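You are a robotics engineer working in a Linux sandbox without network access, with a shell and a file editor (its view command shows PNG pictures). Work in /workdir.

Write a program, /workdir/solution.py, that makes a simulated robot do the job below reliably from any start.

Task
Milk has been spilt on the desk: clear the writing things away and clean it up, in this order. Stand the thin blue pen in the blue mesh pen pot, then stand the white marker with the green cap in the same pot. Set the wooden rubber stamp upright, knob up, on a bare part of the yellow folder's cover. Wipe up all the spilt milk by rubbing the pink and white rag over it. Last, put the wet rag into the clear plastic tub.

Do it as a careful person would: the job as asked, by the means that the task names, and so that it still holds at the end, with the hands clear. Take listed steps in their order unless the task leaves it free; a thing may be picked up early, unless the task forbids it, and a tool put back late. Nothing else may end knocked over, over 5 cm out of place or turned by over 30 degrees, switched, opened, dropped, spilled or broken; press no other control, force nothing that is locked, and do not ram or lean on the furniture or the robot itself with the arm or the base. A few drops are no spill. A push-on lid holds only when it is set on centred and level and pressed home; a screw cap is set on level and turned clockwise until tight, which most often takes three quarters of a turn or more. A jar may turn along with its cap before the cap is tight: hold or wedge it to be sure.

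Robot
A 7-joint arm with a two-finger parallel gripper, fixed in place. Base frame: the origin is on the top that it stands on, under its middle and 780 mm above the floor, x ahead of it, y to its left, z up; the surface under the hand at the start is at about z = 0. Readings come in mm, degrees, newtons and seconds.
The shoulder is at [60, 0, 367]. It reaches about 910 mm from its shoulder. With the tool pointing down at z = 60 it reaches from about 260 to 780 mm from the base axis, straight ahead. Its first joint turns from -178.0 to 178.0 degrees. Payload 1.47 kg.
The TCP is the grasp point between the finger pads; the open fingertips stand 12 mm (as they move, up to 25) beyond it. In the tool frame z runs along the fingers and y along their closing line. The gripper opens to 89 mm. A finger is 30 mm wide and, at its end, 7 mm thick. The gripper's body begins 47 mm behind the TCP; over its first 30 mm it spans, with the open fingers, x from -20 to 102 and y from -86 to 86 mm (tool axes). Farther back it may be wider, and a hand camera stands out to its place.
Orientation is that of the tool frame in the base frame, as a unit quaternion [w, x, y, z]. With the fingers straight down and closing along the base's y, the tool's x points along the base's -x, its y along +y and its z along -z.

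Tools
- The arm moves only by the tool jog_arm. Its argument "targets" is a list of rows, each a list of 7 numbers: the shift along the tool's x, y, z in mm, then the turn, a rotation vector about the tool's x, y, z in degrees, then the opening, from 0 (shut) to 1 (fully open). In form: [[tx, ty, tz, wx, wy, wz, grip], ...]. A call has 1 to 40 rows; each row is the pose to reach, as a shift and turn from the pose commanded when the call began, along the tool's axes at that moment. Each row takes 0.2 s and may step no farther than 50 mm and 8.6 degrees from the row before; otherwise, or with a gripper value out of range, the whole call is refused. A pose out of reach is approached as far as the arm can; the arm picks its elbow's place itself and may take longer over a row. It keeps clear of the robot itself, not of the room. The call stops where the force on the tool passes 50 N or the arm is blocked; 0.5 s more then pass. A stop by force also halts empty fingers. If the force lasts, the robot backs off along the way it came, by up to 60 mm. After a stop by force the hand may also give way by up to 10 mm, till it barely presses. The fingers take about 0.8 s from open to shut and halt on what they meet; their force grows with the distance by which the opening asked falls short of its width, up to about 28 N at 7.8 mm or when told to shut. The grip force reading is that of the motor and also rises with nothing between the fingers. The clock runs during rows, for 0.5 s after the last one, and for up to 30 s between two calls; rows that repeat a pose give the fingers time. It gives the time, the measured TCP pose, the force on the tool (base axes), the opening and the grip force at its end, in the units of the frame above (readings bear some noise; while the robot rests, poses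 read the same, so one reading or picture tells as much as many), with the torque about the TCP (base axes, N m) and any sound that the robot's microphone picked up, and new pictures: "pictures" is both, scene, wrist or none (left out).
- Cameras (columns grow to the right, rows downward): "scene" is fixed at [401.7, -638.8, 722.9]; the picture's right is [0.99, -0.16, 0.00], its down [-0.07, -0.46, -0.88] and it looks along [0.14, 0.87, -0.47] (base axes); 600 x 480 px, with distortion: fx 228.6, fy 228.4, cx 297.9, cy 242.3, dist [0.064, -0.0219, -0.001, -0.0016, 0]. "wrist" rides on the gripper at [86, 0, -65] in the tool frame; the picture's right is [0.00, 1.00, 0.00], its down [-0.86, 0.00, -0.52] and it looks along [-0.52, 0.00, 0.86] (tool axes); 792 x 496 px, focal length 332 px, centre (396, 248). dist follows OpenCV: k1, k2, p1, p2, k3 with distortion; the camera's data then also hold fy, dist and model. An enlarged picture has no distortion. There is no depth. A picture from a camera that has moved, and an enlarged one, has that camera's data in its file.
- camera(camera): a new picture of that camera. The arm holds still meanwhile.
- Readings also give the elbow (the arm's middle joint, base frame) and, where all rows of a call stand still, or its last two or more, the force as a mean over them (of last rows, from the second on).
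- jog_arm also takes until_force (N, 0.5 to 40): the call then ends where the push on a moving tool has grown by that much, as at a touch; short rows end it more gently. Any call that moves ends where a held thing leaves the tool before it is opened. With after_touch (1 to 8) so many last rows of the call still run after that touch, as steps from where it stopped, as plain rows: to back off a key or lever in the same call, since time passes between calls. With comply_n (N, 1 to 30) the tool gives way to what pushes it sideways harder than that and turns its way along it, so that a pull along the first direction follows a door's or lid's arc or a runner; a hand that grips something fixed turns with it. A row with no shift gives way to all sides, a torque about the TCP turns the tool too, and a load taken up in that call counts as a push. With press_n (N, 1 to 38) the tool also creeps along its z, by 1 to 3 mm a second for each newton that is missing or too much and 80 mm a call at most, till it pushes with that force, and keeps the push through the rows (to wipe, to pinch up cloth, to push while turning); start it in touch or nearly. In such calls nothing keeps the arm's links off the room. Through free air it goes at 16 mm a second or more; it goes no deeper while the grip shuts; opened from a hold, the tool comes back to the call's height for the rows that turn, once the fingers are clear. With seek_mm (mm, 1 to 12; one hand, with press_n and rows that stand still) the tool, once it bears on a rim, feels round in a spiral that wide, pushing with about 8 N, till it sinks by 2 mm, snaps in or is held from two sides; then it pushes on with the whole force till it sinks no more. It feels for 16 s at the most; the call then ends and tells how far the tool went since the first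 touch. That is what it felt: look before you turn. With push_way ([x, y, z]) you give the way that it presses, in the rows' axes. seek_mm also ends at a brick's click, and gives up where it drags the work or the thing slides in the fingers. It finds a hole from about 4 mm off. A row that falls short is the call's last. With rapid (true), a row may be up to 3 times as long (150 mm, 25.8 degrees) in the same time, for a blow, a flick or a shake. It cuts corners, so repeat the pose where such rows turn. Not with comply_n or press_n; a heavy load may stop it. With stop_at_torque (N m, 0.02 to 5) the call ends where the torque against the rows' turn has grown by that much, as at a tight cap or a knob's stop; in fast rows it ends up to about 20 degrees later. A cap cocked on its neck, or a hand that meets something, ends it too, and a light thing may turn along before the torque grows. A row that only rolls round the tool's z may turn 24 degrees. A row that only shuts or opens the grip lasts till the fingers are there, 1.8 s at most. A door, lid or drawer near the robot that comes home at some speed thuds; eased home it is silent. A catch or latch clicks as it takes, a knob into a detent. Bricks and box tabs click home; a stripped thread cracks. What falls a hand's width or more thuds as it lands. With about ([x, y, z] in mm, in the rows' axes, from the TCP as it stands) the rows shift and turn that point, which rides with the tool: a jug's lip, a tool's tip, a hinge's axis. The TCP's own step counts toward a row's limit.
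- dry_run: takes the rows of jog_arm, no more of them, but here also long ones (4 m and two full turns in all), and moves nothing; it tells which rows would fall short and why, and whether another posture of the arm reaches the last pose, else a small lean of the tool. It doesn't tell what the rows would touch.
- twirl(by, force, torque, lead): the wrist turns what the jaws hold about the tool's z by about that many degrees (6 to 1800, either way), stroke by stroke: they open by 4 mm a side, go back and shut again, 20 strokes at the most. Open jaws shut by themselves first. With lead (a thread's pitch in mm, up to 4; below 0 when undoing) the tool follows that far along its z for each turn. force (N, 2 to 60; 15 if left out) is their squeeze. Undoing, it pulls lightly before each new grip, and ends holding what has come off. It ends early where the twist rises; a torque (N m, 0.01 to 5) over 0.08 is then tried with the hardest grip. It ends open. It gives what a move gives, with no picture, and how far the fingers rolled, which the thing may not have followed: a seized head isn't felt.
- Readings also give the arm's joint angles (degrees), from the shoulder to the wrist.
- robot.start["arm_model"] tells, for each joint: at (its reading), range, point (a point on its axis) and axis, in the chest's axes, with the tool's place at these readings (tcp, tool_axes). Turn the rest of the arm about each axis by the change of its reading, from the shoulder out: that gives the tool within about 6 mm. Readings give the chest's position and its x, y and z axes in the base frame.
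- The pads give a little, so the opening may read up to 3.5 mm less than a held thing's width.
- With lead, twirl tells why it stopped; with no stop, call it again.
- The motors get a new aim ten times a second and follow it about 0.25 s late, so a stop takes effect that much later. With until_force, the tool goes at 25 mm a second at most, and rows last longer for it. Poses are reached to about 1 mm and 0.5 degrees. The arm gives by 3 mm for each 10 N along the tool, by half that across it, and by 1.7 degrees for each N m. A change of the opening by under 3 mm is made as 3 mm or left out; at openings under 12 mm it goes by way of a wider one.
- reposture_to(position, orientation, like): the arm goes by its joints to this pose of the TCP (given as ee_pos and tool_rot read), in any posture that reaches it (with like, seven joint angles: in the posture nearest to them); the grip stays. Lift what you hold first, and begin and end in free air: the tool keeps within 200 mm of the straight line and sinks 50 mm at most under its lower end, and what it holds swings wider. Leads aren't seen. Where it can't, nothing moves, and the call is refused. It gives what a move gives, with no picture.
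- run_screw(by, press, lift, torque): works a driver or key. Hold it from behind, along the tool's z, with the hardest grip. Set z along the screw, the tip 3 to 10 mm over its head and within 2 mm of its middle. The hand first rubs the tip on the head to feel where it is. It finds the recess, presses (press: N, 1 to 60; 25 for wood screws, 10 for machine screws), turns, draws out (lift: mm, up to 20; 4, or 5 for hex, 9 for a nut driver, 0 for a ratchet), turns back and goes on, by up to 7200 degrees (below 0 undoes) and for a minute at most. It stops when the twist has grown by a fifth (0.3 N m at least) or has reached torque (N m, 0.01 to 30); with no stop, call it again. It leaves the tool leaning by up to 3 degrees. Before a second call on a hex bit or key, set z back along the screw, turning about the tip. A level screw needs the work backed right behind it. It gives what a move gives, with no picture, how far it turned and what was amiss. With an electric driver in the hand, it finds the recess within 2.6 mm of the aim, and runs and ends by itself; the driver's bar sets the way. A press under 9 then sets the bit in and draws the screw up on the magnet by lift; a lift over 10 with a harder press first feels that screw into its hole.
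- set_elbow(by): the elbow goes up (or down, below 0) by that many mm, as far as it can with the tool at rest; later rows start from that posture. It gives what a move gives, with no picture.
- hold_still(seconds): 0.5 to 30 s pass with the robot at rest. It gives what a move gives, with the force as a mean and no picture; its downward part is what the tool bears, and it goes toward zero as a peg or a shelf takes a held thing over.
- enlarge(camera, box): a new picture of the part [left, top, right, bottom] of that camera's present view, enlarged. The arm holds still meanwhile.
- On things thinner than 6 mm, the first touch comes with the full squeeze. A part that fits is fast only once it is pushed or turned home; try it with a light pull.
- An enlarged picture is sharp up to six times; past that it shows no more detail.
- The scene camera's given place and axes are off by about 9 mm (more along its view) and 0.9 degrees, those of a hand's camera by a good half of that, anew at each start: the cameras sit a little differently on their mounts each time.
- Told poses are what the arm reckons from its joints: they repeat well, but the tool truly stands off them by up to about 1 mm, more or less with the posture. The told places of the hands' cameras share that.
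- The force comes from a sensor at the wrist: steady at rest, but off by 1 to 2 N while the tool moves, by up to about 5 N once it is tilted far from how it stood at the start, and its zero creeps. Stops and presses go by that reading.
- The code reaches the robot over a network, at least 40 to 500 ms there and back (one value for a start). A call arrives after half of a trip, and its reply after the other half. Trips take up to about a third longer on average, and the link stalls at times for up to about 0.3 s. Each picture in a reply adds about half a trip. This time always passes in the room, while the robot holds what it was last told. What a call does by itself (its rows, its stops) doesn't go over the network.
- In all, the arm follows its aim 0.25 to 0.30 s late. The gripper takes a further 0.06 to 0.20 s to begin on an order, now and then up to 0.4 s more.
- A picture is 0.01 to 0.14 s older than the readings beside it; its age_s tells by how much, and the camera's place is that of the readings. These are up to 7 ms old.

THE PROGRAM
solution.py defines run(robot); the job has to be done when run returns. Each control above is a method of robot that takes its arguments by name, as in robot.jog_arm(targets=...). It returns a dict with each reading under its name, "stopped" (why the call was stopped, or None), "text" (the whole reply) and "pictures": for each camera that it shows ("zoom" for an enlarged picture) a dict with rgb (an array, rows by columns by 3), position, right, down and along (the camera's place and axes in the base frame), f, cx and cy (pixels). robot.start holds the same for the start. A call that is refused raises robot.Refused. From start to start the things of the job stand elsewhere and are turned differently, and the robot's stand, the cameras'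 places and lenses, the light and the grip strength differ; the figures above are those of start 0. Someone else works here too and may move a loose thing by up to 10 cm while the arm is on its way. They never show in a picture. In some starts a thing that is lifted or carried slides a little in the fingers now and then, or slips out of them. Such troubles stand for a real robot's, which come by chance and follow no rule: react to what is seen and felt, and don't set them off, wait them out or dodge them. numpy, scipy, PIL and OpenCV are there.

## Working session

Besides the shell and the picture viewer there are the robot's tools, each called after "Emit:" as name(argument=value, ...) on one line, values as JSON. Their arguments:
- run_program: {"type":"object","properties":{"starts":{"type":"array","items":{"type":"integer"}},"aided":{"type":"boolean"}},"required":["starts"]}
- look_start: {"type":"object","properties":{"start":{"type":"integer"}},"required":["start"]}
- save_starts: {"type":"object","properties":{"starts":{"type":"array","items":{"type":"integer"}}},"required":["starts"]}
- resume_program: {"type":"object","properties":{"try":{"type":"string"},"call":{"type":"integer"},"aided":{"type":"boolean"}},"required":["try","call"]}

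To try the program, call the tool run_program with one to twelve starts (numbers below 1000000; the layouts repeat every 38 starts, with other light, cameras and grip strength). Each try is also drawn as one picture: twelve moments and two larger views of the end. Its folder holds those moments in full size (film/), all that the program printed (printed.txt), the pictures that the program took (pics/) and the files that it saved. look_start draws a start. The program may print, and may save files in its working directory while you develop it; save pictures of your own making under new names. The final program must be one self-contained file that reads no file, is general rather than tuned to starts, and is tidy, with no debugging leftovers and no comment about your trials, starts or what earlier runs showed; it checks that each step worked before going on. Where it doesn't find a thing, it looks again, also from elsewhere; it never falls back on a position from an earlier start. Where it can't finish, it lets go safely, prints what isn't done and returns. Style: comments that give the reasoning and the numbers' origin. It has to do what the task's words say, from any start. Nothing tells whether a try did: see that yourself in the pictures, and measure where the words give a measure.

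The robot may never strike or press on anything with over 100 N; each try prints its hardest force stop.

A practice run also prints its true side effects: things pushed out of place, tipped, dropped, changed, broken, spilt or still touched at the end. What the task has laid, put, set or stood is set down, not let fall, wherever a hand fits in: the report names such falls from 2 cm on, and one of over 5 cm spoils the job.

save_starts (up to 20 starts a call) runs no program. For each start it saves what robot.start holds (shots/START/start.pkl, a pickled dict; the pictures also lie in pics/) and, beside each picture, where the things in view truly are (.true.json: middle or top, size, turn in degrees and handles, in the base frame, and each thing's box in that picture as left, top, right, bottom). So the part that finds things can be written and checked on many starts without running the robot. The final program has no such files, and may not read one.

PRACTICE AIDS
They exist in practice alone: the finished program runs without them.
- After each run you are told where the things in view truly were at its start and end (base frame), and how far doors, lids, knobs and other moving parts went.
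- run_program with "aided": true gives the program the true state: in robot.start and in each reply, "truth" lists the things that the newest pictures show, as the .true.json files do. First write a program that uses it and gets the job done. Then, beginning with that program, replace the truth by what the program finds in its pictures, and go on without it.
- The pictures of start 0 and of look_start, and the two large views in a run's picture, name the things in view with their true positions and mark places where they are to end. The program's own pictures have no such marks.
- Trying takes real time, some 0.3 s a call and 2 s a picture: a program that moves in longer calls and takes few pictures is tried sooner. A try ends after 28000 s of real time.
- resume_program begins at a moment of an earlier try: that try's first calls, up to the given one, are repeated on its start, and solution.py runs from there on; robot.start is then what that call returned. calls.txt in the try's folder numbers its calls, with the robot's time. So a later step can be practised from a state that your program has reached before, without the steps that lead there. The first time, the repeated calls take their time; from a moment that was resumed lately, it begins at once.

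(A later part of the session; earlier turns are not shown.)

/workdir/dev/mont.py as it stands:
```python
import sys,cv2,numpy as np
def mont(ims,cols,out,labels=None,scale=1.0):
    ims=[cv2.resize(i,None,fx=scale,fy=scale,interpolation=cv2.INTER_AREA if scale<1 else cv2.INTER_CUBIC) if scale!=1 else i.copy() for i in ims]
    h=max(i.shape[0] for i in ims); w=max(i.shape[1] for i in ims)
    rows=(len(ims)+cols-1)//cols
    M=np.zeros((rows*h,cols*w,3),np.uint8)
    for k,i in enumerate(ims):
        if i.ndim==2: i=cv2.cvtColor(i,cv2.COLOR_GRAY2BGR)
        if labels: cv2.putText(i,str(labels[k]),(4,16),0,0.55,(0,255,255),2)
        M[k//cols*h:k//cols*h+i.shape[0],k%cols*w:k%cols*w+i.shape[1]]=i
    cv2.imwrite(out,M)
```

Emit:
run_program(starts=[5000,5001,5002,5003,5004,5005,5006,5007,5008,5009,5010,5011])

```text
start 5000: the program ran to its end; ended at 550 s after 261 calls; force stops 0; side effects: none; picture: runs/028_start5000/film.png
truly, at the start (base frame, mm): pen middle [735.0, -91.0, 5.0], turned 162.0 degrees; pen pot middle [474.0, -77.0, 49.0], turned -7.0 degrees; marker pen middle [629.0, 85.0, 9.0], turned -47.0 degrees; rubber stamp middle [364.0, -41.0, 39.0], turned 101.0 degrees; yellow folder middle [553.0, 370.0, 25.0], turned 6.0 degrees; pink rag middle [817.0, 219.0, 8.0], its own corners [[751.0, 137.0, 1.0], [873.0, 185.0, 1.0], [892.0, 296.0, 5.0], [740.0, 297.0, 1.0]], 46% lying open; clear tub middle [470.0, 87.0, 30.0], turned -74.0 degrees
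truly, at the end (base frame, mm): pen middle [470.0, -98.0, 71.0], turned -105.0 degrees; pen pot middle [474.0, -77.0, 49.0], turned -7.0 degrees; marker pen middle [480.0, -81.0, 66.0], turned -82.0 degrees; rubber stamp middle [656.0, 315.0, 62.0], turned -174.0 degrees; yellow folder middle [553.0, 370.0, 25.0], turned 6.0 degrees; pink rag middle [463.0, 91.0, 20.0], its own corners [[450.0, 108.0, 7.0], [425.0, 95.0, 5.0], [460.0, 38.0, 6.0], [469.0, 51.0, 5.0]], 19% lying open; clear tub middle [470.0, 87.0, 30.0], turned -73.0 degrees; near power lead middle [246.0, 236.0, 6.0]; near lead plug middle [267.0, 259.0, 20.0], turned 125.0 degrees; crumpled plastic bag middle [262.0, 246.0, 4.0], its own corners [[159.0, 159.0, 7.0], [348.0, 169.0, 0.0], [366.0, 330.0, 1.0], [166.0, 328.0, 0.0]], 80% lying open; video lead middle [446.0, 307.0, 4.0]; near lead connector middle [232.0, 304.0, 9.0], turned -84.0 degrees; near video lead plug middle [319.0, 337.0, 8.0], turned -98.0 degrees; top paper sheet middle [486.0, 339.0, 26.0], its own corners [[399.0, 224.0, 14.0], [594.0, 244.0, 16.0], [572.0, 454.0, 37.0], [377.0, 433.0, 36.0]], 100% lying open; bottom paper sheet middle [487.0, 337.0, 25.0], its own corners [[396.0, 226.0, 14.0], [592.0, 239.0, 15.0], [578.0, 449.0, 36.0], [382.0, 436.0, 35.0]], 100% lying open; middle paper sheet middle [485.0, 340.0, 26.0], its own corners [[402.0, 222.0, 14.0], [596.0, 248.0, 17.0], [567.0, 458.0, 37.0], [373.0, 431.0, 35.0]], 100% lying open
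truly, parts that move: computer power button slides from 0 (shut) to 2 (open) mm: -0 at the start, -0 to -0 on the way, -0 at the end; lower blue folder cover turns from 0 (shut) to 178 (open) degrees: -0 at the start, -0 to -0 on the way, -0 at the end; upper blue folder cover turns from 0 (shut) to 178 (open) degrees: -0 at the start, -0 to -0 on the way, -0 at the end; yellow folder cover turns from 0 (shut) to 178 (open) degrees: -0 at the start, -0 to -0 on the way, -0 at the end; right ctrl key slides from 0 (shut) to 3 (open) mm: -0 at the start, -0 to 0.8 on the way, 0 at the end; right shift key slides from 0 (shut) to 3 (open) mm: -0 at the start, -0 to -0 on the way, -0 at the end; left key slides from 0 (shut) to 3 (open) mm: -0 at the start, -0 to -0 on the way, -0 at the end; right monitor screen turns from 0 (shut) to 16 (open) degrees: -0 at the start, -0 to -0 on the way, -0 at the end
The job is done.

start 5001: the program ran to its end; ended at 946 s after 430 calls; force stops 0; side effects: none; picture: runs/028_start5001/film.png
truly, at the start (base frame, mm): pen middle [805.0, -41.0, 5.0], turned 162.0 degrees; pen pot middle [641.0, -38.0, 49.0], turned -173.0 degrees; marker pen middle [588.0, 103.0, 9.0], turned -77.0 degrees; rubber stamp middle [174.0, 9.0, 39.0], turned 106.0 degrees; yellow folder middle [553.0, 370.0, 25.0], turned 6.0 degrees; pink rag middle [817.0, 219.0, 8.0], its own corners [[751.0, 137.0, 1.0], [873.0, 185.0, 1.0], [892.0, 296.0, 5.0], [740.0, 297.0, 1.0]], 46% lying open; clear tub middle [339.0, -19.0, 30.0], turned -14.0 degrees
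truly, at the end (base frame, mm): pen middle [632.0, -40.0, 62.0], turned -135.0 degrees; pen pot middle [641.0, -38.0, 49.0], turned -173.0 degrees; marker pen middle [643.0, -51.0, 72.0], turned -78.0 degrees; rubber stamp middle [675.0, 320.0, 62.0], turned -95.0 degrees; yellow folder middle [553.0, 370.0, 25.0], turned 6.0 degrees; pink rag middle [330.0, -23.0, 22.0], its own corners [[287.0, -59.0, 5.0], [358.0, -13.0, 5.0], [333.0, 12.0, 5.0], [314.0, -51.0, 5.0]], 16% lying open; clear tub middle [339.0, -19.0, 30.0], turned -14.0 degrees; near power lead middle [246.0, 236.0, 6.0]; near lead plug middle [267.0, 259.0, 20.0], turned 125.0 degrees; crumpled plastic bag middle [262.0, 246.0, 4.0], its own corners [[159.0, 159.0, 7.0], [348.0, 169.0, 0.0], [366.0, 330.0, 1.0], [166.0, 328.0, 0.0]], 80% lying open; video lead middle [446.0, 307.0, 4.0]; near lead connector middle [232.0, 304.0, 9.0], turned -84.0 degrees; near video lead plug middle [319.0, 337.0, 8.0], turned -98.0 degrees; top paper sheet middle [486.0, 339.0, 26.0], its own corners [[399.0, 224.0, 14.0], [594.0, 244.0, 16.0], [572.0, 454.0, 37.0], [377.0, 433.0, 36.0]], 100% lying open; bottom paper sheet middle [487.0, 338.0, 25.0], its own corners [[396.0, 226.0, 14.0], [592.0, 239.0, 15.0], [578.0, 449.0, 36.0], [382.0, 436.0, 35.0]], 100% lying open; middle paper sheet middle [485.0, 340.0, 26.0], its own corners [[402.0, 222.0, 14.0], [596.0, 248.0, 17.0], [567.0, 457.0, 37.0], [373.0, 431.0, 35.0]], 100% lying open
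truly, parts that move: computer power button slides from 0 (shut) to 2 (open) mm: -0 at the start, -0 to -0 on the way, -0 at the end; lower blue folder cover turns from 0 (shut) to 178 (open) degrees: -0 at the start, -0 to -0 on the way, -0 at the end; upper blue folder cover turns from 0 (shut) to 178 (open) degrees: -0 at the start, -0 to -0 on the way, -0 at the end; yellow folder cover turns from 0 (shut) to 178 (open) degrees: -0 at the start, -0 to -0 on the way, -0 at the end; down key slides from 0 (shut) to 3 (open) mm: -0 at the start, -0 to -0 on the way, -0 at the end; right key slides from 0 (shut) to 3 (open) mm: -0 at the start, -0 to -0 on the way, -0 at the end; left key slides from 0 (shut) to 3 (open) mm: -0 at the start, -0 to -0 on the way, -0 at the end; number pad zero key slides from 0 (shut) to 3 (open) mm: -0 at the start, -0 to -0 on the way, -0 at the end
Trying again: the pen isn't in the fingers
Trying again: the arm was stopped: stopped in row 4: the held thing left the tool; the commanded pose is now the measured one
Trying again: the arm was stopped: stopped in row 7: the held thing left the tool; the commanded pose is now the measured one
Trying again: the arm was stopped: stopped in row 19: the held thing left the tool; the commanded pose is now the measured one
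Trying again: the pen isn't seen where it belongs
The job is done.

start 5002: the simulator could not run this start; take another

start 5003: the program ran to its end; ended at 552 s after 288 calls; force stops 0; side effects: none; picture: runs/028_start5003/film.png
truly, at the start (base frame, mm): pen middle [668.0, -74.0, 5.0], turned 111.0 degrees; pen pot middle [530.0, -74.0, 49.0], turned -21.0 degrees; marker pen middle [644.0, 113.0, 9.0], turned -57.0 degrees; rubber stamp middle [429.0, -83.0, 39.0], turned 70.0 degrees; yellow folder middle [553.0, 370.0, 25.0], turned 6.0 degrees; pink rag middle [817.0, 219.0, 8.0], its own corners [[751.0, 137.0, 1.0], [873.0, 185.0, 1.0], [892.0, 296.0, 5.0], [740.0, 297.0, 1.0]], 46% lying open; clear tub middle [276.0, 68.0, 30.0], turned 101.0 degrees
truly, at the end (base frame, mm): pen middle [535.0, -78.0, 62.0], turned 162.0 degrees; pen pot middle [530.0, -74.0, 49.0], turned -21.0 degrees; marker pen middle [545.0, -62.0, 72.0], turned -107.0 degrees; rubber stamp middle [667.0, 320.0, 62.0], turned 127.0 degrees; yellow folder middle [553.0, 370.0, 25.0], turned 6.0 degrees; pink rag middle [269.0, 64.0, 23.0], its own corners [[295.0, 92.0, 5.0], [230.0, 55.0, 5.0], [259.0, 48.0, 5.0], [271.0, 58.0, 5.0]], 15% lying open; clear tub middle [276.0, 68.0, 30.0], turned 100.0 degrees; near power lead middle [246.0, 236.0, 6.0]; near lead plug middle [267.0, 259.0, 20.0], turned 125.0 degrees; crumpled plastic bag middle [262.0, 246.0, 4.0], its own corners [[159.0, 159.0, 7.0], [348.0, 169.0, 0.0], [366.0, 330.0, 1.0], [166.0, 328.0, 0.0]], 80% lying open; video lead middle [446.0, 307.0, 4.0]; near lead connector middle [232.0, 304.0, 9.0], turned -84.0 degrees; near video lead plug middle [319.0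, 337.0, 8.0], turned -98.0 degrees; top paper sheet middle [486.0, 339.0, 26.0], its own corners [[399.0, 224.0, 14.0], [594.0, 244.0, 16.0], [572.0, 454.0, 37.0], [377.0, 433.0, 35.0]], 100% lying open; bottom paper sheet middle [487.0, 338.0, 25.0], its own corners [[396.0, 226.0, 14.0], [592.0, 239.0, 15.0], [577.0, 449.0, 36.0], [382.0, 436.0, 35.0]], 100% lying open; middle paper sheet middle [485.0, 340.0, 26.0], its own corners [[402.0, 222.0, 14.0], [596.0, 248.0, 17.0], [567.0, 457.0, 37.0], [373.0, 431.0, 35.0]], 100% lying open
truly, parts that move: computer power button slides from 0 (shut) to 2 (open) mm: -0 at the start, -0 to -0 on the way, -0 at the end; lower blue folder cover turns from 0 (shut) to 178 (open) degrees: -0 at the start, -0 to -0 on the way, -0 at the end; upper blue folder cover turns from 0 (shut) to 178 (open) degrees: -0 at the start, -0 to -0 on the way, -0 at the end; yellow folder cover turns from 0 (shut) to 178 (open) degrees: -0 at the start, -0 to -0 on the way, -0 at the end; left key slides from 0 (shut) to 3 (open) mm: -0 at the start, -0 to -0 on the way, -0 at the end; down key slides from 0 (shut) to 3 (open) mm: -0 at the start, -0 to -0 on the way, -0 at the end; right ctrl key slides from 0 (shut) to 3 (open) mm: -0 at the start, -0 to 0.4 on the way, 0 at the end; right shift key slides from 0 (shut) to 3 (open) mm: -0 at the start, -0 to -0 on the way, -0 at the end
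Trying again: the tub is no longer where it was
The job is done.

start 5004: the simulator could not run this start; take another

start 5005: the program ran to its end; ended at 479 s after 244 calls; force stops 0; side effects: none; picture: runs/028_start5005/film.png
truly, at the start (base frame, mm): pen middle [747.0, -76.0, 5.0], turned 146.0 degrees; pen pot middle [605.0, -65.0, 49.0], turned 0.0 degrees; marker pen middle [713.0, 102.0, 9.0], turned 77.0 degrees; rubber stamp middle [345.0, -20.0, 39.0], turned -10.0 degrees; yellow folder middle [603.0, 370.0, 25.0], turned 6.0 degrees; pink rag middle [867.0, 219.0, 8.0], its own corners [[801.0, 137.0, 1.0], [923.0, 185.0, 1.0], [942.0, 296.0, 5.0], [790.0, 297.0, 1.0]], 46% lying open; clear tub middle [500.0, 70.0, 30.0], turned 0.0 degrees
truly, at the end (base frame, mm): pen middle [601.0, -90.0, 74.0], turned 76.0 degrees; pen pot middle [605.0, -65.0, 49.0], turned 0.0 degrees; marker pen middle [626.0, -51.0, 72.0], turned 69.0 degrees; rubber stamp middle [694.0, 310.0, 61.0], turned 83.0 degrees; yellow folder middle [603.0, 370.0, 25.0], turned 6.0 degrees; pink rag middle [501.0, 60.0, 24.0], its own corners [[546.0, 34.0, 5.0], [487.0, 20.0, 5.0], [509.0, 105.0, 9.0], [453.0, 27.0, 5.0]], 15% lying open; clear tub middle [500.0, 70.0, 30.0], turned 0.0 degrees; near power lead middle [296.0, 236.0, 6.0]; near lead plug middle [317.0, 259.0, 20.0], turned 125.0 degrees; crumpled plastic bag middle [312.0, 246.0, 4.0], its own corners [[209.0, 159.0, 7.0], [398.0, 169.0, 0.0], [416.0, 330.0, 1.0], [216.0, 328.0, 0.0]], 80% lying open; near lead connector middle [282.0, 304.0, 9.0], turned -84.0 degrees; small bubble wrap scrap middle [255.0, 315.0, 18.0], its own corners [[240.0, 261.0, 10.0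], [308.0, 296.0, 29.0], [269.0, 368.0, 7.0], [202.0, 331.0, 3.0]], 95% lying open; near video lead plug middle [369.0, 337.0, 8.0], turned -98.0 degrees; video lead middle [496.0, 307.0, 4.0]; far lead connector middle [401.0, 349.0, 9.0], turned -92.0 degrees; top paper sheet middle [536.0, 339.0, 26.0], its own corners [[449.0, 224.0, 14.0], [644.0, 244.0, 16.0], [622.0, 454.0, 37.0], [427.0, 433.0, 35.0]], 100% lying open
truly, parts that move: computer power button slides from 0 (shut) to 2 (open) mm: -0 at the start, -0 to -0 on the way, -0 at the end; lower blue folder cover turns from 0 (shut) to 178 (open) degrees: -0 at the start, -0 to -0 on the way, -0 at the end; upper blue folder cover turns from 0 (shut) to 178 (open) degrees: -0 at the start, -0 to -0 on the way, -0 at the end; yellow folder cover turns from 0 (shut) to 178 (open) degrees: -0 at the start, -0 to -0 on the way, -0 at the end; left key slides from 0 (shut) to 3 (open) mm: -0 at the start, -0 to -0 on the way, -0 at the end; down key slides from 0 (shut) to 3 (open) mm: -0 at the start, -0 to -0 on the way, -0 at the end; up key slides from 0 (shut) to 3 (open) mm: -0 at the start, -0 to -0 on the way, -0 at the end; right ctrl key slides from 0 (shut) to 3 (open) mm: 0 at the start, 0 to 0 on the way, 0 at the end
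Trying again: the pen doesn't touch down where it should
The job is done.

start 5006: the program ran to its end; ended at 514 s after 259 calls; force stops 0; side effects: none; picture: runs/028_start5006/film.png
truly, at the start (base frame, mm): pen middle [569.0, 435.0, 5.0], turned -153.0 degrees; pen pot middle [405.0, 432.0, 49.0], turned -59.0 degrees; marker pen middle [262.0, 453.0, 9.0], turned -143.0 degrees; rubber stamp middle [163.0, 158.0, 39.0], turned 51.0 degrees; yellow folder middle [129.0, 653.0, 25.0], turned 51.0 degrees; pink rag middle [423.0, 732.0, 8.0], its own corners [[434.0, 628.0, 1.0], [486.0, 748.0, 1.0], [421.0, 840.0, 5.0], [313.0, 733.0, 1.0]], 46% lying open; clear tub middle [281.0, 270.0, 30.0], turned -10.0 degrees; top paper sheet middle [104.0, 583.0, 26.0], its own corners [[124.0, 440.0, 14.0], [248.0, 593.0, 16.0], [84.0, 725.0, 37.0], [-40.0, 573.0, 35.0]], 100% lying open; bottom paper sheet middle [106.0, 583.0, 25.0], its own corners [[121.0, 440.0, 14.0], [250.0, 588.0, 15.0], [91.0, 726.0, 36.0], [-38.0, 579.0, 35.0]], 100% lying open; middle paper sheet middle [102.0, 583.0, 26.0], its own corners [[127.0, 441.0, 14.0], [246.0, 597.0, 17.0], [78.0, 725.0, 37.0], [-41.0, 569.0, 35.0]], 100% lying open; video lead middle [98.0, 533.0, 4.0]; lower blue folder cover middle [169.0, 627.0, 16.0], turned to -0.0 degrees (shut 0.0, open 178.0); upper blue folder cover middle [153.0, 633.0, 21.0], turned to -0.0 degrees (shut 0.0, open 178.0); upper blue folder middle [154.0, 632.0, 19.0], turned 49.0 degrees; lower blue folder middle [169.0, 626.0, 14.0], turned 49.0 degrees; near lead plug middle [6.0, 372.0, 20.0], turned 170.0 degrees
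truly, at the end (base frame, mm): pen middle [412.0, 434.0, 62.0], turned -139.0 degrees; pen pot middle [405.0, 432.0, 49.0], turned -59.0 degrees; marker pen middle [425.0, 423.0, 72.0], turned -65.0 degrees; rubber stamp middle [233.0, 689.0, 62.0], turned -127.0 degrees; yellow folder middle [129.0, 653.0, 25.0], turned 51.0 degrees; pink rag middle [285.0, 259.0, 23.0], its own corners [[325.0, 257.0, 5.0], [284.0, 259.0, 5.0], [251.0, 269.0, 5.0], [258.0, 225.0, 5.0]], 14% lying open; clear tub middle [281.0, 270.0, 30.0], turned -10.0 degrees; near power lead middle [7.0, 341.0, 6.0]; near lead plug middle [6.0, 372.0, 20.0], turned 170.0 degrees; crumpled plastic bag middle [11.0, 359.0, 4.0], its own corners [[0.0, 225.0, 7.0], [127.0, 365.0, 0.0], [26.0, 492.0, 1.0], [-114.0, 350.0, 0.0]], 80% lying open; video lead middle [98.0, 533.0, 4.0]; near lead connector middle [-51.0, 379.0, 9.0], turned -39.0 degrees; near video lead plug middle [-12.0, 464.0, 8.0], turned -53.0 degrees; top paper sheet middle [104.0, 583.0, 26.0], its own corners [[124.0, 440.0, 14.0], [248.0, 593.0, 16.0], [84.0, 725.0, 37.0], [-40.0, 573.0, 35.0]], 100% lying open; bottom paper sheet middle [106.0, 583.0, 25.0], its own corners [[121.0, 440.0, 14.0], [250.0, 588.0, 15.0], [91.0, 726.0, 36.0], [-38.0, 579.0, 35.0]], 100% lying open; middle paper sheet middle [103.0, 583.0, 26.0], its own corners [[127.0, 441.0, 14.0], [246.0, 597.0, 17.0], [78.0, 725.0, 37.0], [-41.0, 569.0, 35.0]], 100% lying open
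truly, parts that move: lower blue folder cover turns from 0 (shut) to 178 (open) degrees: -0 at the start, -0 to -0 on the way, -0 at the end; upper blue folder cover turns from 0 (shut) to 178 (open) degrees: -0 at the start, -0 to -0 on the way, -0 at the end; computer power button slides from 0 (shut) to 2 (open) mm: -0 at the start, -0 to -0 on the way, -0 at the end; yellow folder cover turns from 0 (shut) to 178 (open) degrees: -0 at the start, -0 to -0 on the way, -0 at the end; right key slides from 0 (shut) to 3 (open) mm: -0 at the start, -0 to -0 on the way, -0 at the end; left key slides from 0 (shut) to 3 (open) mm: -0 at the start, -0 to -0 on the way, -0 at the end; down key slides from 0 (shut) to 3 (open) mm: -0 at the start, -0 to -0 on the way, -0 at the end; right ctrl key slides from 0 (shut) to 3 (open) mm: -0 at the start, -0 to 0.2 on the way, 0 at the end
The job is done.

start 5007: the program ran to its end; ended at 528 s after 301 calls; force stops 0; side effects: none; picture: runs/028_start5007/film.png
truly, at the start (base frame, mm): pen middle [715.0, -95.0, 5.0], turned 0.0 degrees; pen pot middle [605.0, -65.0, 49.0], turned 0.0 degrees; marker pen middle [706.0, 46.0, 9.0], turned 100.0 degrees; rubber stamp middle [397.0, 77.0, 39.0], turned 169.0 degrees; yellow folder middle [603.0, 370.0, 25.0], turned 6.0 degrees; pink rag middle [867.0, 219.0, 8.0], its own corners [[801.0, 137.0, 1.0], [923.0, 185.0, 1.0], [942.0, 296.0, 5.0], [790.0, 297.0, 1.0]], 46% lying open; clear tub middle [268.0, 13.0, 30.0], turned -93.0 degrees; computer case middle [325.0, 544.0, 145.0], turned -5.0 degrees; top paper sheet middle [535.0, 339.0, 26.0], its own corners [[449.0, 224.0, 14.0], [644.0, 244.0, 16.0], [622.0, 454.0, 37.0], [427.0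, 433.0, 35.0]], 100% lying open; middle paper sheet middle [535.0, 340.0, 26.0], its own corners [[452.0, 222.0, 14.0], [646.0, 248.0, 17.0], [617.0, 458.0, 37.0], [423.0, 431.0, 35.0]], 100% lying open; bottom paper sheet middle [537.0, 338.0, 25.0], its own corners [[446.0, 226.0, 14.0], [642.0, 239.0, 15.0], [628.0, 450.0, 36.0], [432.0, 436.0, 35.0]], 100% lying open; far lead connector middle [401.0, 349.0, 9.0], turned -92.0 degrees; near video lead plug middle [369.0, 337.0, 8.0], turned -98.0 degrees; video lead middle [496.0, 307.0, 4.0]; near lead plug middle [317.0, 259.0, 20.0], turned 125.0 degrees; far lead plug middle [375.0, 429.0, 20.0], turned 150.0 degrees
truly, at the end (base frame, mm): pen middle [603.0, -91.0, 74.0], turned -88.0 degrees; pen pot middle [605.0, -65.0, 49.0], turned 0.0 degrees; marker pen middle [613.0, -74.0, 67.0], turned -72.0 degrees; rubber stamp middle [703.0, 317.0, 62.0], turned -46.0 degrees; yellow folder middle [603.0, 370.0, 25.0], turned 6.0 degrees; pink rag middle [242.0, 17.0, 25.0], its own corners [[217.0, 33.0, 5.0], [239.0, 24.0, 5.0], [275.0, 27.0, 6.0], [242.0, 43.0, 5.0]], 13% lying open; clear tub middle [268.0, 13.0, 30.0], turned -93.0 degrees; near power lead middle [296.0, 236.0, 6.0]; near lead plug middle [317.0, 259.0, 20.0], turned 125.0 degrees; crumpled plastic bag middle [312.0, 246.0, 4.0], its own corners [[209.0, 159.0, 7.0], [398.0, 169.0, 0.0], [416.0, 330.0, 1.0], [216.0, 328.0, 0.0]], 80% lying open; near lead connector middle [282.0, 304.0, 9.0], turned -84.0 degrees; small bubble wrap scrap middle [255.0, 315.0, 18.0], its own corners [[240.0, 261.0, 10.0], [308.0, 296.0, 29.0], [269.0, 368.0, 7.0], [202.0, 331.0, 3.0]], 95% lying open; near video lead plug middle [369.0, 337.0, 8.0],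 turned -98.0 degrees; video lead middle [496.0, 307.0, 4.0]; far lead connector middle [401.0, 349.0, 9.0], turned -92.0 degrees; top paper sheet middle [536.0, 339.0, 26.0], its own corners [[449.0, 224.0, 14.0], [644.0, 244.0, 16.0], [622.0, 454.0, 37.0], [427.0, 433.0, 35.0]], 100% lying open
truly, parts that move: computer power button slides from 0 (shut) to 2 (open) mm: -0 at the start, -0 to -0 on the way, -0 at the end; lower blue folder cover turns from 0 (shut) to 178 (open) degrees: -0 at the start, -0 to -0 on the way, -0 at the end; upper blue folder cover turns from 0 (shut) to 178 (open) degrees: -0 at the start, -0 to -0 on the way, -0 at the end; yellow folder cover turns from 0 (shut) to 178 (open) degrees: -0 at the start, -0 to -0 on the way, -0 at the end; del key slides from 0 (shut) to 3 (open) mm: -0 at the start, -0 to -0 on the way, -0 at the end; left key slides from 0 (shut) to 3 (open) mm: -0 at the start, -0 to -0 on the way, -0 at the end; down key slides from 0 (shut) to 3 (open) mm: -0 at the start, -0 to -0 on the way, -0 at the end; right monitor screen turns from 0 (shut) to 16 (open) degrees: -0 at the start, -0 to -0 on the way, -0 at the end
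Trying again: the fingers met something over the marker
The job is done.

start 5008: the program ran to its end; ended at 514 s after 262 calls; force stops 0; side effects: none; picture: runs/028_start5008/film.png
truly, at the start (base frame, mm): pen middle [784.0, -108.0, 5.0], turned 165.0 degrees; pen pot middle [464.0, -85.0, 49.0], turned -176.0 degrees; marker pen middle [623.0, 33.0, 9.0], turned -61.0 degrees; rubber stamp middle [220.0, 71.0, 39.0], turned -45.0 degrees; yellow folder middle [553.0, 370.0, 25.0], turned 6.0 degrees; pink rag middle [817.0, 219.0, 8.0], its own corners [[751.0, 137.0, 1.0], [873.0, 185.0, 1.0], [892.0, 296.0, 5.0], [740.0, 297.0, 1.0]], 46% lying open; clear tub middle [450.0, 70.0, 30.0], turned 0.0 degrees; video lead middle [446.0, 307.0, 4.0]; top paper sheet middle [485.0, 339.0, 26.0], its own corners [[399.0, 224.0, 14.0], [594.0, 244.0, 16.0], [572.0, 454.0, 37.0], [377.0, 433.0, 35.0]], 100% lying open; bottom paper sheet middle [487.0, 338.0, 25.0], its own corners [[396.0, 226.0, 14.0], [592.0, 239.0, 15.0], [578.0, 450.0, 36.0], [382.0, 436.0, 35.0]], 100% lying open; middle paper sheet middle [485.0, 340.0, 26.0], its own corners [[402.0, 222.0, 14.0], [596.0, 248.0, 17.0], [567.0, 458.0, 37.0], [373.0, 431.0, 35.0]], 100% lying open; near lead plug middle [267.0, 259.0, 20.0], turned 125.0 degrees; lower blue folder cover middle [562.0, 324.0, 16.0], turned to -0.0 degrees (shut 0.0, open 178.0); crumpled plastic bag middle [262.0, 246.0, 4.0], its own corners [[159.0, 159.0, 7.0], [348.0, 169.0, 0.0], [366.0, 330.0, 1.0], [166.0, 328.0, 0.0]], 80% lying open; lower blue folder middle [563.0, 323.0, 14.0], turned 4.0 degrees; near power lead middle [246.0, 236.0, 6.0]
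truly, at the end (base frame, mm): pen middle [482.0, -85.0, 70.0], turned 12.0 degrees; pen pot middle [464.0, -85.0, 49.0], turned -176.0 degrees; marker pen middle [449.0, -88.0, 69.0], turned -122.0 degrees; rubber stamp middle [675.0, 318.0, 62.0], turned -156.0 degrees; yellow folder middle [553.0, 370.0, 25.0], turned 6.0 degrees; pink rag middle [454.0, 53.0, 23.0], its own corners [[466.0, 59.0, 13.0], [483.0, 42.0, 5.0], [433.0, 58.0, 5.0], [445.0, 22.0, 5.0]], 13% lying open; clear tub middle [450.0, 70.0, 30.0], turned 0.0 degrees; near power lead middle [246.0, 236.0, 6.0]; near lead plug middle [267.0, 259.0, 20.0], turned 125.0 degrees; crumpled plastic bag middle [262.0, 246.0, 4.0], its own corners [[159.0, 159.0, 7.0], [348.0, 169.0, 0.0], [366.0, 330.0, 1.0], [166.0, 328.0, 0.0]], 80% lying open; video lead middle [446.0, 307.0, 4.0]; near lead connector middle [232.0, 304.0, 9.0], turned -84.0 degrees; near video lead plug middle [319.0, 337.0, 8.0], turned -98.0 degrees; top paper sheet middle [485.0, 339.0, 26.0], its own corners [[399.0, 224.0, 14.0], [594.0, 244.0, 16.0], [572.0, 454.0, 37.0], [377.0, 433.0, 36.0]], 100% lying open; bottom paper sheet middle [487.0, 338.0, 25.0], its own corners [[397.0, 226.0, 14.0], [592.0, 239.0, 15.0], [578.0, 450.0, 36.0], [382.0, 436.0, 35.0]], 100% lying open; middle paper sheet middle [484.0, 340.0, 26.0], its own corners [[402.0, 222.0, 14.0], [596.0, 249.0, 17.0], [567.0, 458.0, 37.0], [373.0, 431.0, 35.0]], 100% lying open
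truly, parts that move: lower blue folder cover turns from 0 (shut) to 178 (open) degrees: -0 at the start, -0 to -0 on the way, -0 at the end; computer power button slides from 0 (shut) to 2 (open) mm: -0 at the start, -0 to -0 on the way, -0 at the end; upper blue folder cover turns from 0 (shut) to 178 (open) degrees: -0 at the start, -0 to -0 on the way, -0 at the end; yellow folder cover turns from 0 (shut) to 178 (open) degrees: -0 at the start, -0 to -0 on the way, -0 at the end; print key slides from 0 (shut) to 3 (open) mm: -0 at the start, -0 to -0 on the way, -0 at the end; left key slides from 0 (shut) to 3 (open) mm: -0 at the start, -0 to -0 on the way, -0 at the end; down key slides from 0 (shut) to 3 (open) mm: -0 at the start, -0 to -0 on the way, -0 at the end; up key slides from 0 (shut) to 3 (open) mm: -0 at the start, -0 to -0 on the way, -0 at the end
The job is done.

start 5009: the program ran to its end; ended at 514 s after 262 calls; force stops 0; side effects: none; picture: runs/028_start5009/film.png
truly, at the start (base frame, mm): pen middle [441.0, -549.0, 5.0], turned 118.0 degrees; pen pot middle [284.0, -420.0, 49.0], turned -118.0 degrees; marker pen middle [462.0, -384.0, 9.0], turned 70.0 degrees; rubber stamp middle [185.0, -145.0, 39.0], turned -166.0 degrees; yellow folder middle [653.0, -129.0, 25.0], turned -39.0 degrees; pink rag middle [732.0, -422.0, 8.0], its own corners [[628.0, -434.0, 1.0], [748.0, -486.0, 1.0], [840.0, -421.0, 5.0], [733.0, -313.0, 1.0]], 46% lying open; clear tub middle [352.0, -271.0, 30.0], turned -125.0 degrees
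truly, at the end (base frame, mm): pen middle [263.0, -434.0, 74.0], turned -133.0 degrees; pen pot middle [284.0, -420.0, 49.0], turned -118.0 degrees; marker pen middle [284.0, -409.0, 69.0], turned 112.0 degrees; rubber stamp middle [691.0, -237.0, 62.0], turned 3.0 degrees; yellow folder middle [653.0, -129.0, 25.0], turned -39.0 degrees; pink rag middle [354.0, -268.0, 20.0], its own corners [[378.0, -231.0, 5.0], [364.0, -219.0, 29.0], [329.0, -266.0, 5.0], [354.0, -304.0, 5.0]], 17% lying open; clear tub middle [352.0, -271.0, 30.0], turned -125.0 degrees; near power lead middle [341.0, -7.0, 6.0]; near lead plug middle [372.0, -6.0, 20.0], turned 80.0 degrees; crumpled plastic bag middle [359.0, -11.0, 4.0], its own corners [[225.0, 0.0, 7.0], [365.0, -126.0, 0.0], [492.0, -26.0, 1.0], [350.0, 114.0, 0.0]], 80% lying open; video lead middle [533.0, -98.0, 4.0]; near lead connector middle [379.0, 52.0, 9.0], turned -129.0 degrees; near video lead plug middle [464.0, 13.0, 8.0], turned -143.0 degrees; top paper sheet middle [583.0, -104.0, 26.0], its own corners [[440.0, -124.0, 14.0], [593.0, -247.0, 16.0], [725.0, -83.0, 37.0], [573.0, 40.0, 35.0]], 100% lying open; bottom paper sheet middle [583.0, -106.0, 25.0], its own corners [[440.0, -121.0, 14.0], [588.0, -249.0, 15.0], [726.0, -90.0, 36.0], [578.0, 38.0, 35.0]], 100% lying open; middle paper sheet middle [583.0, -102.0, 26.0], its own corners [[441.0, -127.0, 14.0], [597.0, -245.0, 17.0], [725.0, -77.0, 37.0], [569.0, 41.0, 35.0]], 100% lying open
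truly, parts that move: computer power button slides from 0 (shut) to 2 (open) mm: -0 at the start, -0 to -0 on the way, -0 at the end; lower blue folder cover turns from 0 (shut) to 178 (open) degrees: -0 at the start, -0 to -0 on the way, -0 at the end; upper blue folder cover turns from 0 (shut) to 178 (open) degrees: -0 at the start, -0 to -0 on the way, -0 at the end; yellow folder cover turns from 0 (shut) to 178 (open) degrees: -0 at the start, -0 to -0 on the way, -0 at the end; left key slides from 0 (shut) to 3 (open) mm: -0 at the start, -0 to -0 on the way, -0 at the end; down key slides from 0 (shut) to 3 (open) mm: -0 at the start, -0 to -0 on the way, -0 at the end; right ctrl key slides from 0 (shut) to 3 (open) mm: -0 at the start, -0 to 0.9 on the way, 0 at the end; right shift key slides from 0 (shut) to 3 (open) mm: -0 at the start, -0 to -0 on the way, -0 at the end
The job is done.

start 5010: the program ran to its end; ended at 534 s after 277 calls; force stops 0; side effects: none; picture: runs/028_start5010/film.png
truly, at the start (base frame, mm): pen middle [720.0, -67.0, 5.0], turned 145.0 degrees; pen pot middle [553.0, 7.0, 49.0], turned 159.0 degrees; marker pen middle [555.0, 95.0, 9.0], turned 0.0 degrees; rubber stamp middle [292.0, -84.0, 39.0], turned 85.0 degrees; yellow folder middle [503.0, 370.0, 25.0], turned 6.0 degrees; pink rag middle [767.0, 219.0, 8.0], its own corners [[701.0, 137.0, 1.0], [823.0, 185.0, 1.0], [842.0, 296.0, 5.0], [690.0, 297.0, 1.0]], 46% lying open; clear tub middle [355.0, 42.0, 30.0], turned -71.0 degrees
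truly, at the end (base frame, mm): pen middle [559.0, 1.0, 62.0], turned 90.0 degrees; pen pot middle [553.0, 7.0, 49.0], turned 159.0 degrees; marker pen middle [543.0, 1.0, 66.0], turned -86.0 degrees; rubber stamp middle [616.0, 409.0, 71.0], turned -57.0 degrees; yellow folder middle [503.0, 370.0, 25.0], turned 6.0 degrees; pink rag middle [352.0, 34.0, 22.0], its own corners [[327.0, 78.0, 10.0], [284.0, 34.0, 5.0], [349.0, 26.0, 5.0], [385.0, 30.0, 5.0]], 18% lying open; clear tub middle [355.0, 42.0, 30.0], turned -71.0 degrees; near lead plug middle [217.0, 259.0, 20.0], turned 125.0 degrees; near power lead middle [196.0, 236.0, 6.0]; crumpled plastic bag middle [212.0, 246.0, 4.0], its own corners [[109.0, 159.0, 7.0], [298.0, 169.0, 0.0], [316.0, 330.0, 1.0], [116.0, 328.0, 0.0]], 80% lying open; video lead middle [396.0, 307.0, 4.0]; top paper sheet middle [435.0, 339.0, 26.0], its own corners [[349.0, 224.0, 14.0], [544.0, 244.0, 16.0], [522.0, 454.0, 37.0], [327.0, 433.0, 35.0]], 100% lying open; bottom paper sheet middle [437.0, 338.0, 25.0], its own corners [[346.0, 226.0, 14.0], [542.0, 239.0, 15.0], [527.0, 449.0, 36.0], [332.0, 436.0, 35.0]], 100% lying open; middle paper sheet middle [435.0, 340.0, 26.0], its own corners [[352.0, 222.0, 14.0], [546.0, 248.0, 17.0], [517.0, 457.0, 37.0], [323.0, 431.0, 35.0]], 100% lying open; near video lead plug middle [269.0, 337.0, 8.0], turned -98.0 degrees; lower blue folder cover middle [512.0, 324.0, 16.0], turned to -0.0 degrees (shut 0.0, open 178.0)
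truly, parts that move: computer power button slides from 0 (shut) to 2 (open) mm: -0 at the start, -0 to -0 on the way, -0 at the end; lower blue folder cover turns from 0 (shut) to 178 (open) degrees: -0 at the start, -0 to -0 on the way, -0 at the end; upper blue folder cover turns from 0 (shut) to 178 (open) degrees: -0 at the start, -0 to -0 on the way, -0 at the end; left key slides from 0 (shut) to 3 (open) mm: -0 at the start, -0 to -0 on the way, -0 at the end; yellow folder cover turns from 0 (shut) to 178 (open) degrees: -0 at the start, -0 to -0 on the way, -0 at the end; down key slides from 0 (shut) to 3 (open) mm: -0 at the start, -0 to -0 on the way, -0 at the end; right key slides from 0 (shut) to 3 (open) mm: -0 at the start, -0 to -0 on the way, -0 at the end; right ctrl key slides from 0 (shut) to 3 (open) mm: -0 at the start, -0 to -0 on the way, -0 at the end
Trying again: there is no way to carry the stamp
The job is done.

start 5011: the program ran to its end; ended at 418 s after 246 calls; force stops 0; side effects: none; picture: runs/028_start5011/film.png
truly, at the start (base frame, mm): pen middle [564.0, 53.0, 5.0], turned -95.0 degrees; pen pot middle [455.0, -100.0, 49.0], turned 98.0 degrees; marker pen middle [667.0, 132.0, 9.0], turned -170.0 degrees; rubber stamp middle [262.0, 73.0, 39.0], turned 111.0 degrees; yellow folder middle [553.0, 370.0, 25.0], turned 6.0 degrees; pink rag middle [817.0, 219.0, 8.0], its own corners [[751.0, 137.0, 1.0], [873.0, 185.0, 1.0], [892.0, 296.0, 5.0], [740.0, 297.0, 1.0]], 46% lying open; clear tub middle [452.0, 59.0, 30.0], turned 5.0 degrees; computer case middle [275.0, 544.0, 145.0], turned -5.0 degrees; document wallet middle [250.0, 750.0, 474.0], turned -3.0 degrees; document wallet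 middle [254.0, 750.0, 482.0], turned 0.0 degrees; document wallet middle [258.0, 750.0, 490.0], turned 3.0 degrees; far lead plug middle [325.0, 429.0, 20.0], turned 150.0 degrees; far power lead middle [304.0, 420.0, 6.0]; far lead connector middle [351.0, 349.0, 9.0], turned -92.0 degrees; near video lead plug middle [319.0, 337.0, 8.0], turned -98.0 degrees; small bubble wrap scrap middle [205.0, 315.0, 18.0], its own corners [[190.0, 261.0, 10.0], [258.0, 296.0, 29.0], [219.0, 368.0, 7.0], [152.0, 331.0, 3.0]], 95% lying open
truly, at the end (base frame, mm): pen middle [472.0, -119.0, 73.0], turned 132.0 degrees; pen pot middle [455.0, -100.0, 49.0], turned 98.0 degrees; marker pen middle [449.0, -105.0, 65.0], turned -95.0 degrees; rubber stamp middle [668.0, 320.0, 62.0], turned -153.0 degrees; yellow folder middle [553.0, 370.0, 25.0], turned 6.0 degrees; pink rag middle [449.0, 34.0, 23.0], its own corners [[479.0, 39.0, 5.0], [477.0, 38.0, 5.0], [409.0, 65.0, 5.0], [425.0, 18.0, 5.0]], 15% lying open; clear tub middle [452.0, 59.0, 30.0], turned 5.0 degrees; near lead plug middle [267.0, 259.0, 20.0], turned 125.0 degrees; near power lead middle [246.0, 236.0, 6.0]; crumpled plastic bag middle [262.0, 246.0, 4.0], its own corners [[159.0, 159.0, 7.0], [348.0, 169.0, 0.0], [366.0, 330.0, 1.0], [166.0, 328.0, 0.0]], 80% lying open; video lead middle [446.0, 307.0, 4.0]; near lead connector middle [232.0, 304.0, 9.0], turned -84.0 degrees; near video lead plug middle [319.0, 337.0, 8.0], turned -98.0 degrees; top paper sheet middle [486.0, 339.0, 26.0], its own corners [[399.0, 224.0, 14.0], [594.0, 244.0, 16.0], [572.0, 454.0, 37.0], [377.0, 433.0, 36.0]], 100% lying open; bottom paper sheet middle [487.0, 338.0, 25.0], its own corners [[396.0, 226.0, 14.0], [592.0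, 239.0, 15.0], [578.0, 449.0, 36.0], [382.0, 436.0, 35.0]], 100% lying open; middle paper sheet middle [485.0, 340.0, 26.0], its own corners [[402.0, 222.0, 14.0], [596.0, 248.0, 17.0], [567.0, 457.0, 37.0], [373.0, 431.0, 35.0]], 100% lying open
truly, parts that move: computer power button slides from 0 (shut) to 2 (open) mm: -0 at the start, -0 to -0 on the way, -0 at the end; lower blue folder cover turns from 0 (shut) to 178 (open) degrees: -0 at the start, -0 to -0 on the way, -0 at the end; upper blue folder cover turns from 0 (shut) to 178 (open) degrees: -0 at the start, -0 to -0 on the way, -0 at the end; yellow folder cover turns from 0 (shut) to 178 (open) degrees: -0 at the start, -0 to -0 on the way, -0 at the end; number pad zero key slides from 0 (shut) to 3 (open) mm: -0 at the start, -0 to -0 on the way, -0 at the end; left key slides from 0 (shut) to 3 (open) mm: -0 at the start, -0 to -0 on the way, -0 at the end; down key slides from 0 (shut) to 3 (open) mm: -0 at the start, -0 to -0 on the way, -0 at the end; right monitor screen turns from 0 (shut) to 16 (open) degrees: -0 at the start, -0 to -0 on the way, -0 at the end
The job is done.
```

```bash
cd /workdir && md5sum solution.py bak/solution_v2.py; ls -d runs/028*; ls runs/028_start5002 runs/028_start5004 2>&1 | head; timeout 550 python dev/endcheck.py '028_start500[0135-9]' '028_start501*'
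```

```text
253de94bfbaac2dbc033d4cdc6609833  solution.py
253de94bfbaac2dbc033d4cdc6609833  bak/solution_v2.py
runs/028_start5000
runs/028_start5001
runs/028_start5002
runs/028_start5003
runs/028_start5004
runs/028_start5005
runs/028_start5006
runs/028_start5007
runs/028_start5008
runs/028_start5009
runs/028_start5010
runs/028_start5011
runs/028_start5002:
pics
printed.txt
solution.py

runs/028_start5004:
pics
printed.txt
solution.py
```

View /workdir/tmp/b.png

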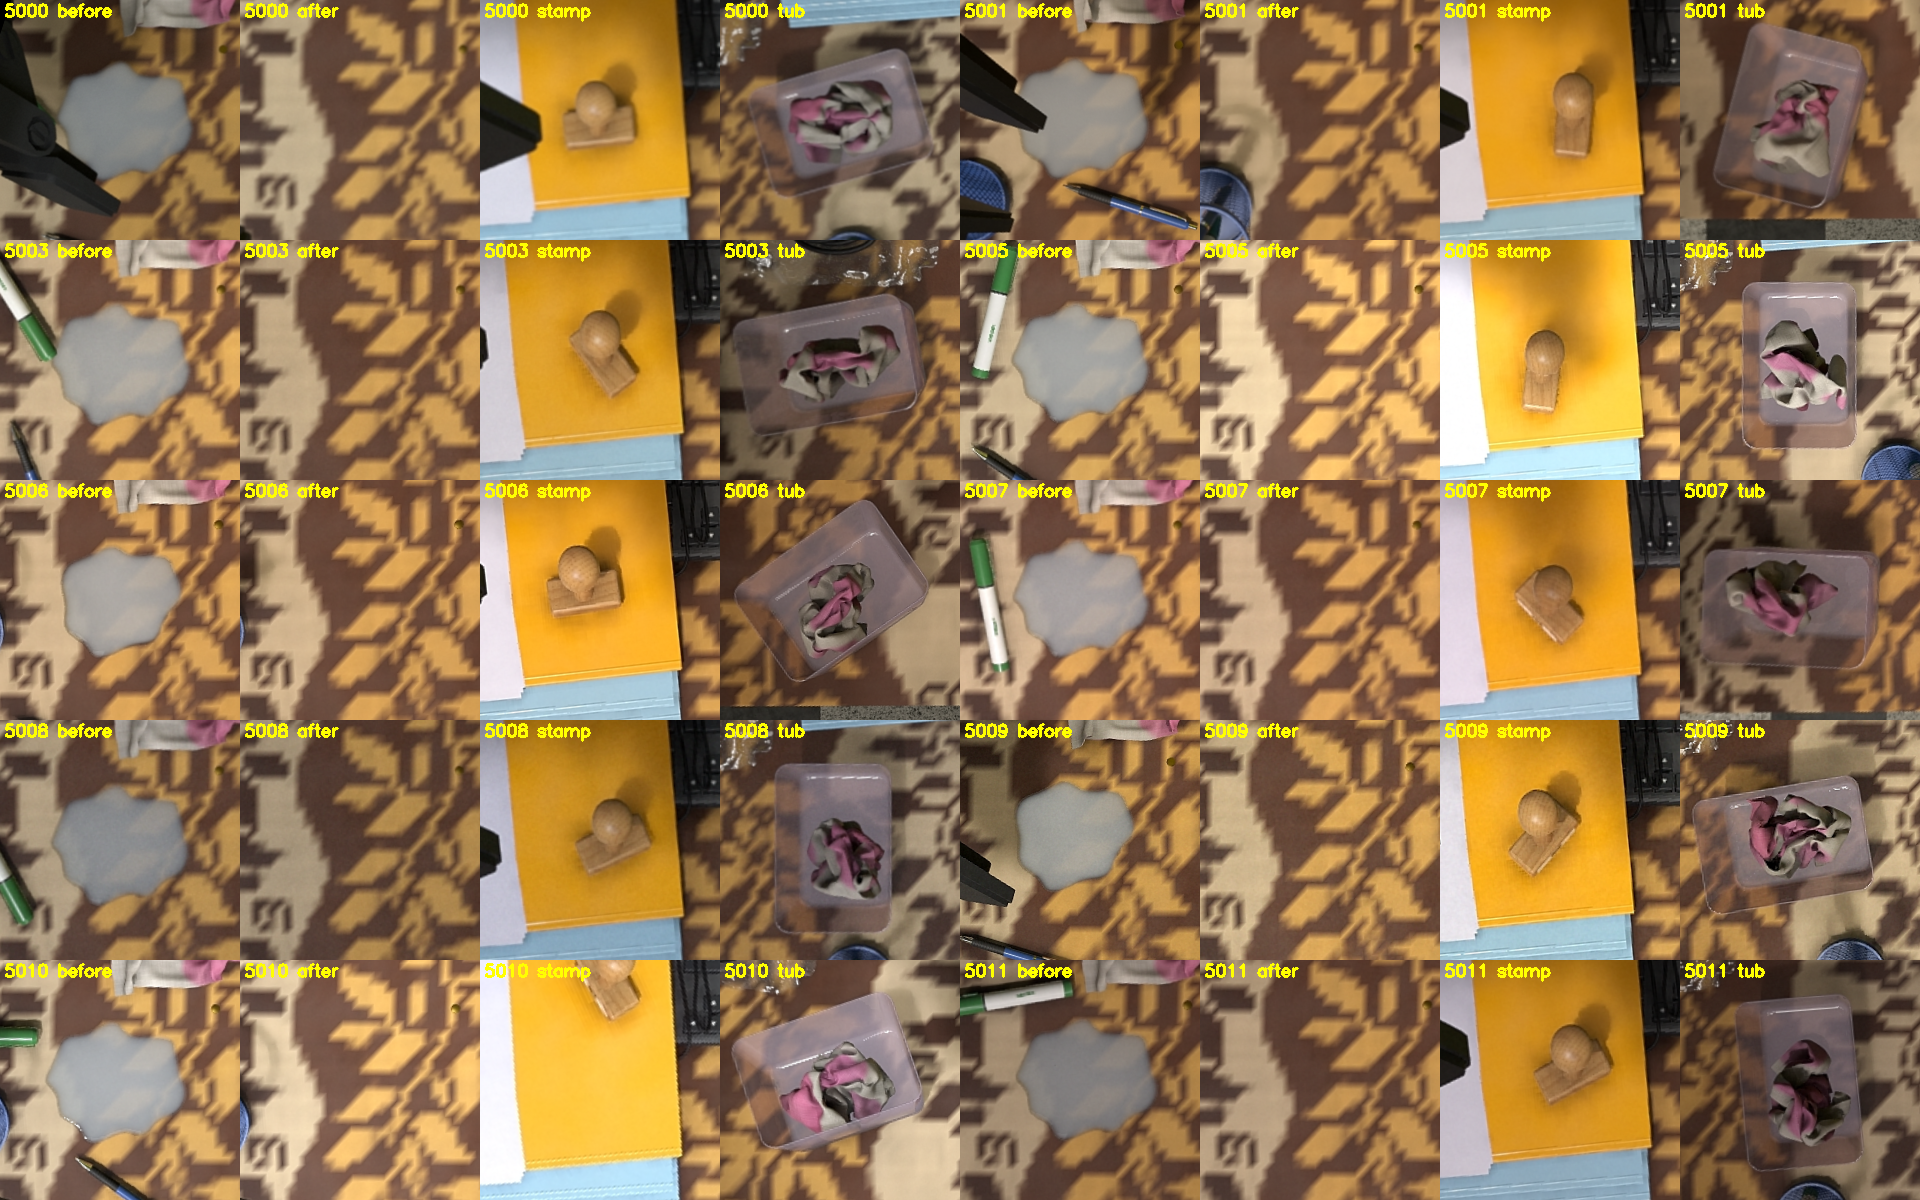

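```bash
cd /workdir && for s in 5002 5004; do echo "== $s"; cat runs/028_start$s/printed.txt | head -20; ls runs/028_start$s/pics | wc -l; ls -la --time-style=full-iso runs/028_start$s/pics | tail -3; done; for s in 5000 5001 5003 5005; do echo $s $(ls runs/028_start$s/pics | wc -l) $(stat -c %y runs/028_start$s/calls.txt); done; ls runs/028_start5010/pics/*wrist.png | tail -6; python - <<'EOF'
import glob,cv2,sys
sys.path.insert(0,'dev')
from mont import mont
f=sorted(glob.glob('runs/028_start5010/pics/*wrist.png'))[-6:-4]
mont([cv2.imread(x) for x in f],2,'tmp/a.png',[x.split('/')[-1] for x in f])
EOF
```

```text
== 5002
34
-rw-r--r-- 1 agent agent 599723 1970-01-01 00:00:00.000000000 +0000 032_wrist.png
-rw-r--r-- 1 agent agent    196 1970-01-01 00:00:00.000000000 +0000 033_zoom.json
-rw-r--r-- 1 agent agent 476426 1970-01-01 00:00:00.000000000 +0000 033_zoom.png
== 5004
42
-rw-r--r-- 1 agent agent 675801 1970-01-01 00:00:00.000000000 +0000 046_wrist.png
-rw-r--r-- 1 agent agent    194 1970-01-01 00:00:00.000000000 +0000 047_zoom.json
-rw-r--r-- 1 agent agent 539216 1970-01-01 00:00:00.000000000 +0000 047_zoom.png
5000 164 1970-01-01 00:00:00.000000000 +0000
5001 294 1970-01-01 00:00:00.000000000 +0000
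5003 190 1970-01-01 00:00:00.000000000 +0000
5005 174 1970-01-01 00:00:00.000000000 +0000
runs/028_start5010/pics/303_wrist.png
runs/028_start5010/pics/305_wrist.png
runs/028_start5010/pics/309_wrist.png
runs/028_start5010/pics/311_wrist.png
runs/028_start5010/pics/314_wrist.png
runs/028_start5010/pics/316_wrist.png
```

View /workdir/tmp/a.png

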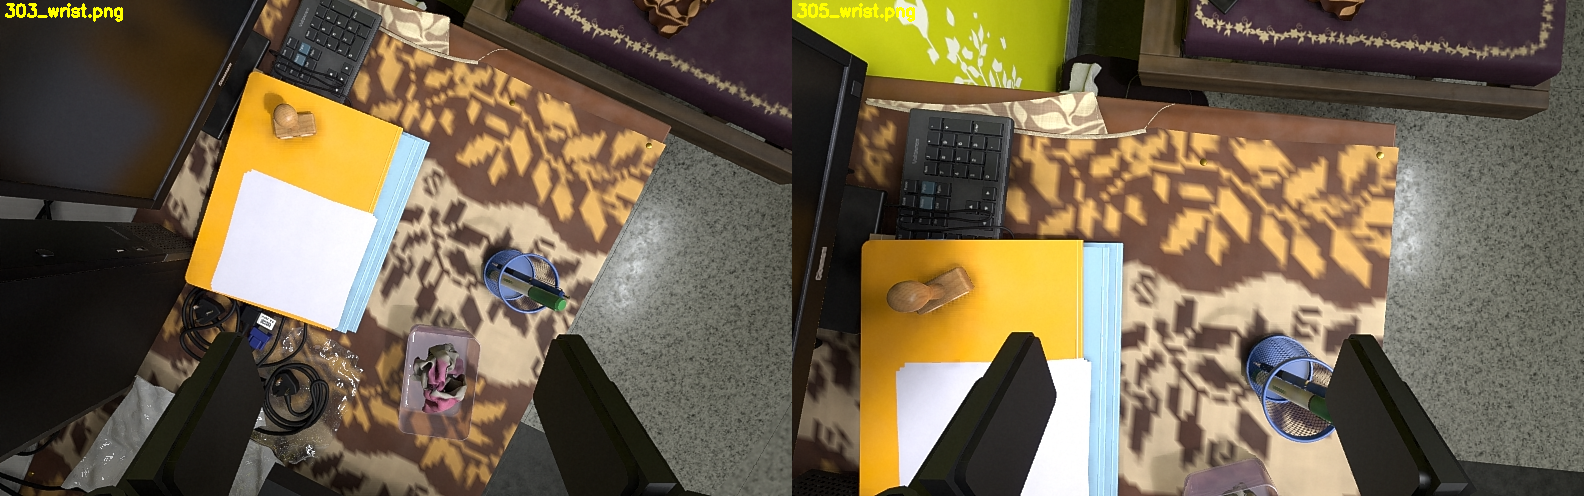

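```bash
cd /workdir && python - <<'EOF'
import glob,cv2,sys
sys.path.insert(0,'dev')
from mont import mont
f=[x for s in (5002,5004) for x in sorted(glob.glob(f'runs/028_start{s}/pics/*.png'))[-4:]]
mont([cv2.resize(cv2.imread(x),(480,330),interpolation=cv2.INTER_AREA) for x in f],4,'tmp/a.png',[x.split('/')[1][-4:]+' '+x.split('/')[-1][:-4] for x in f])
EOF
```

```text
(no output)
```

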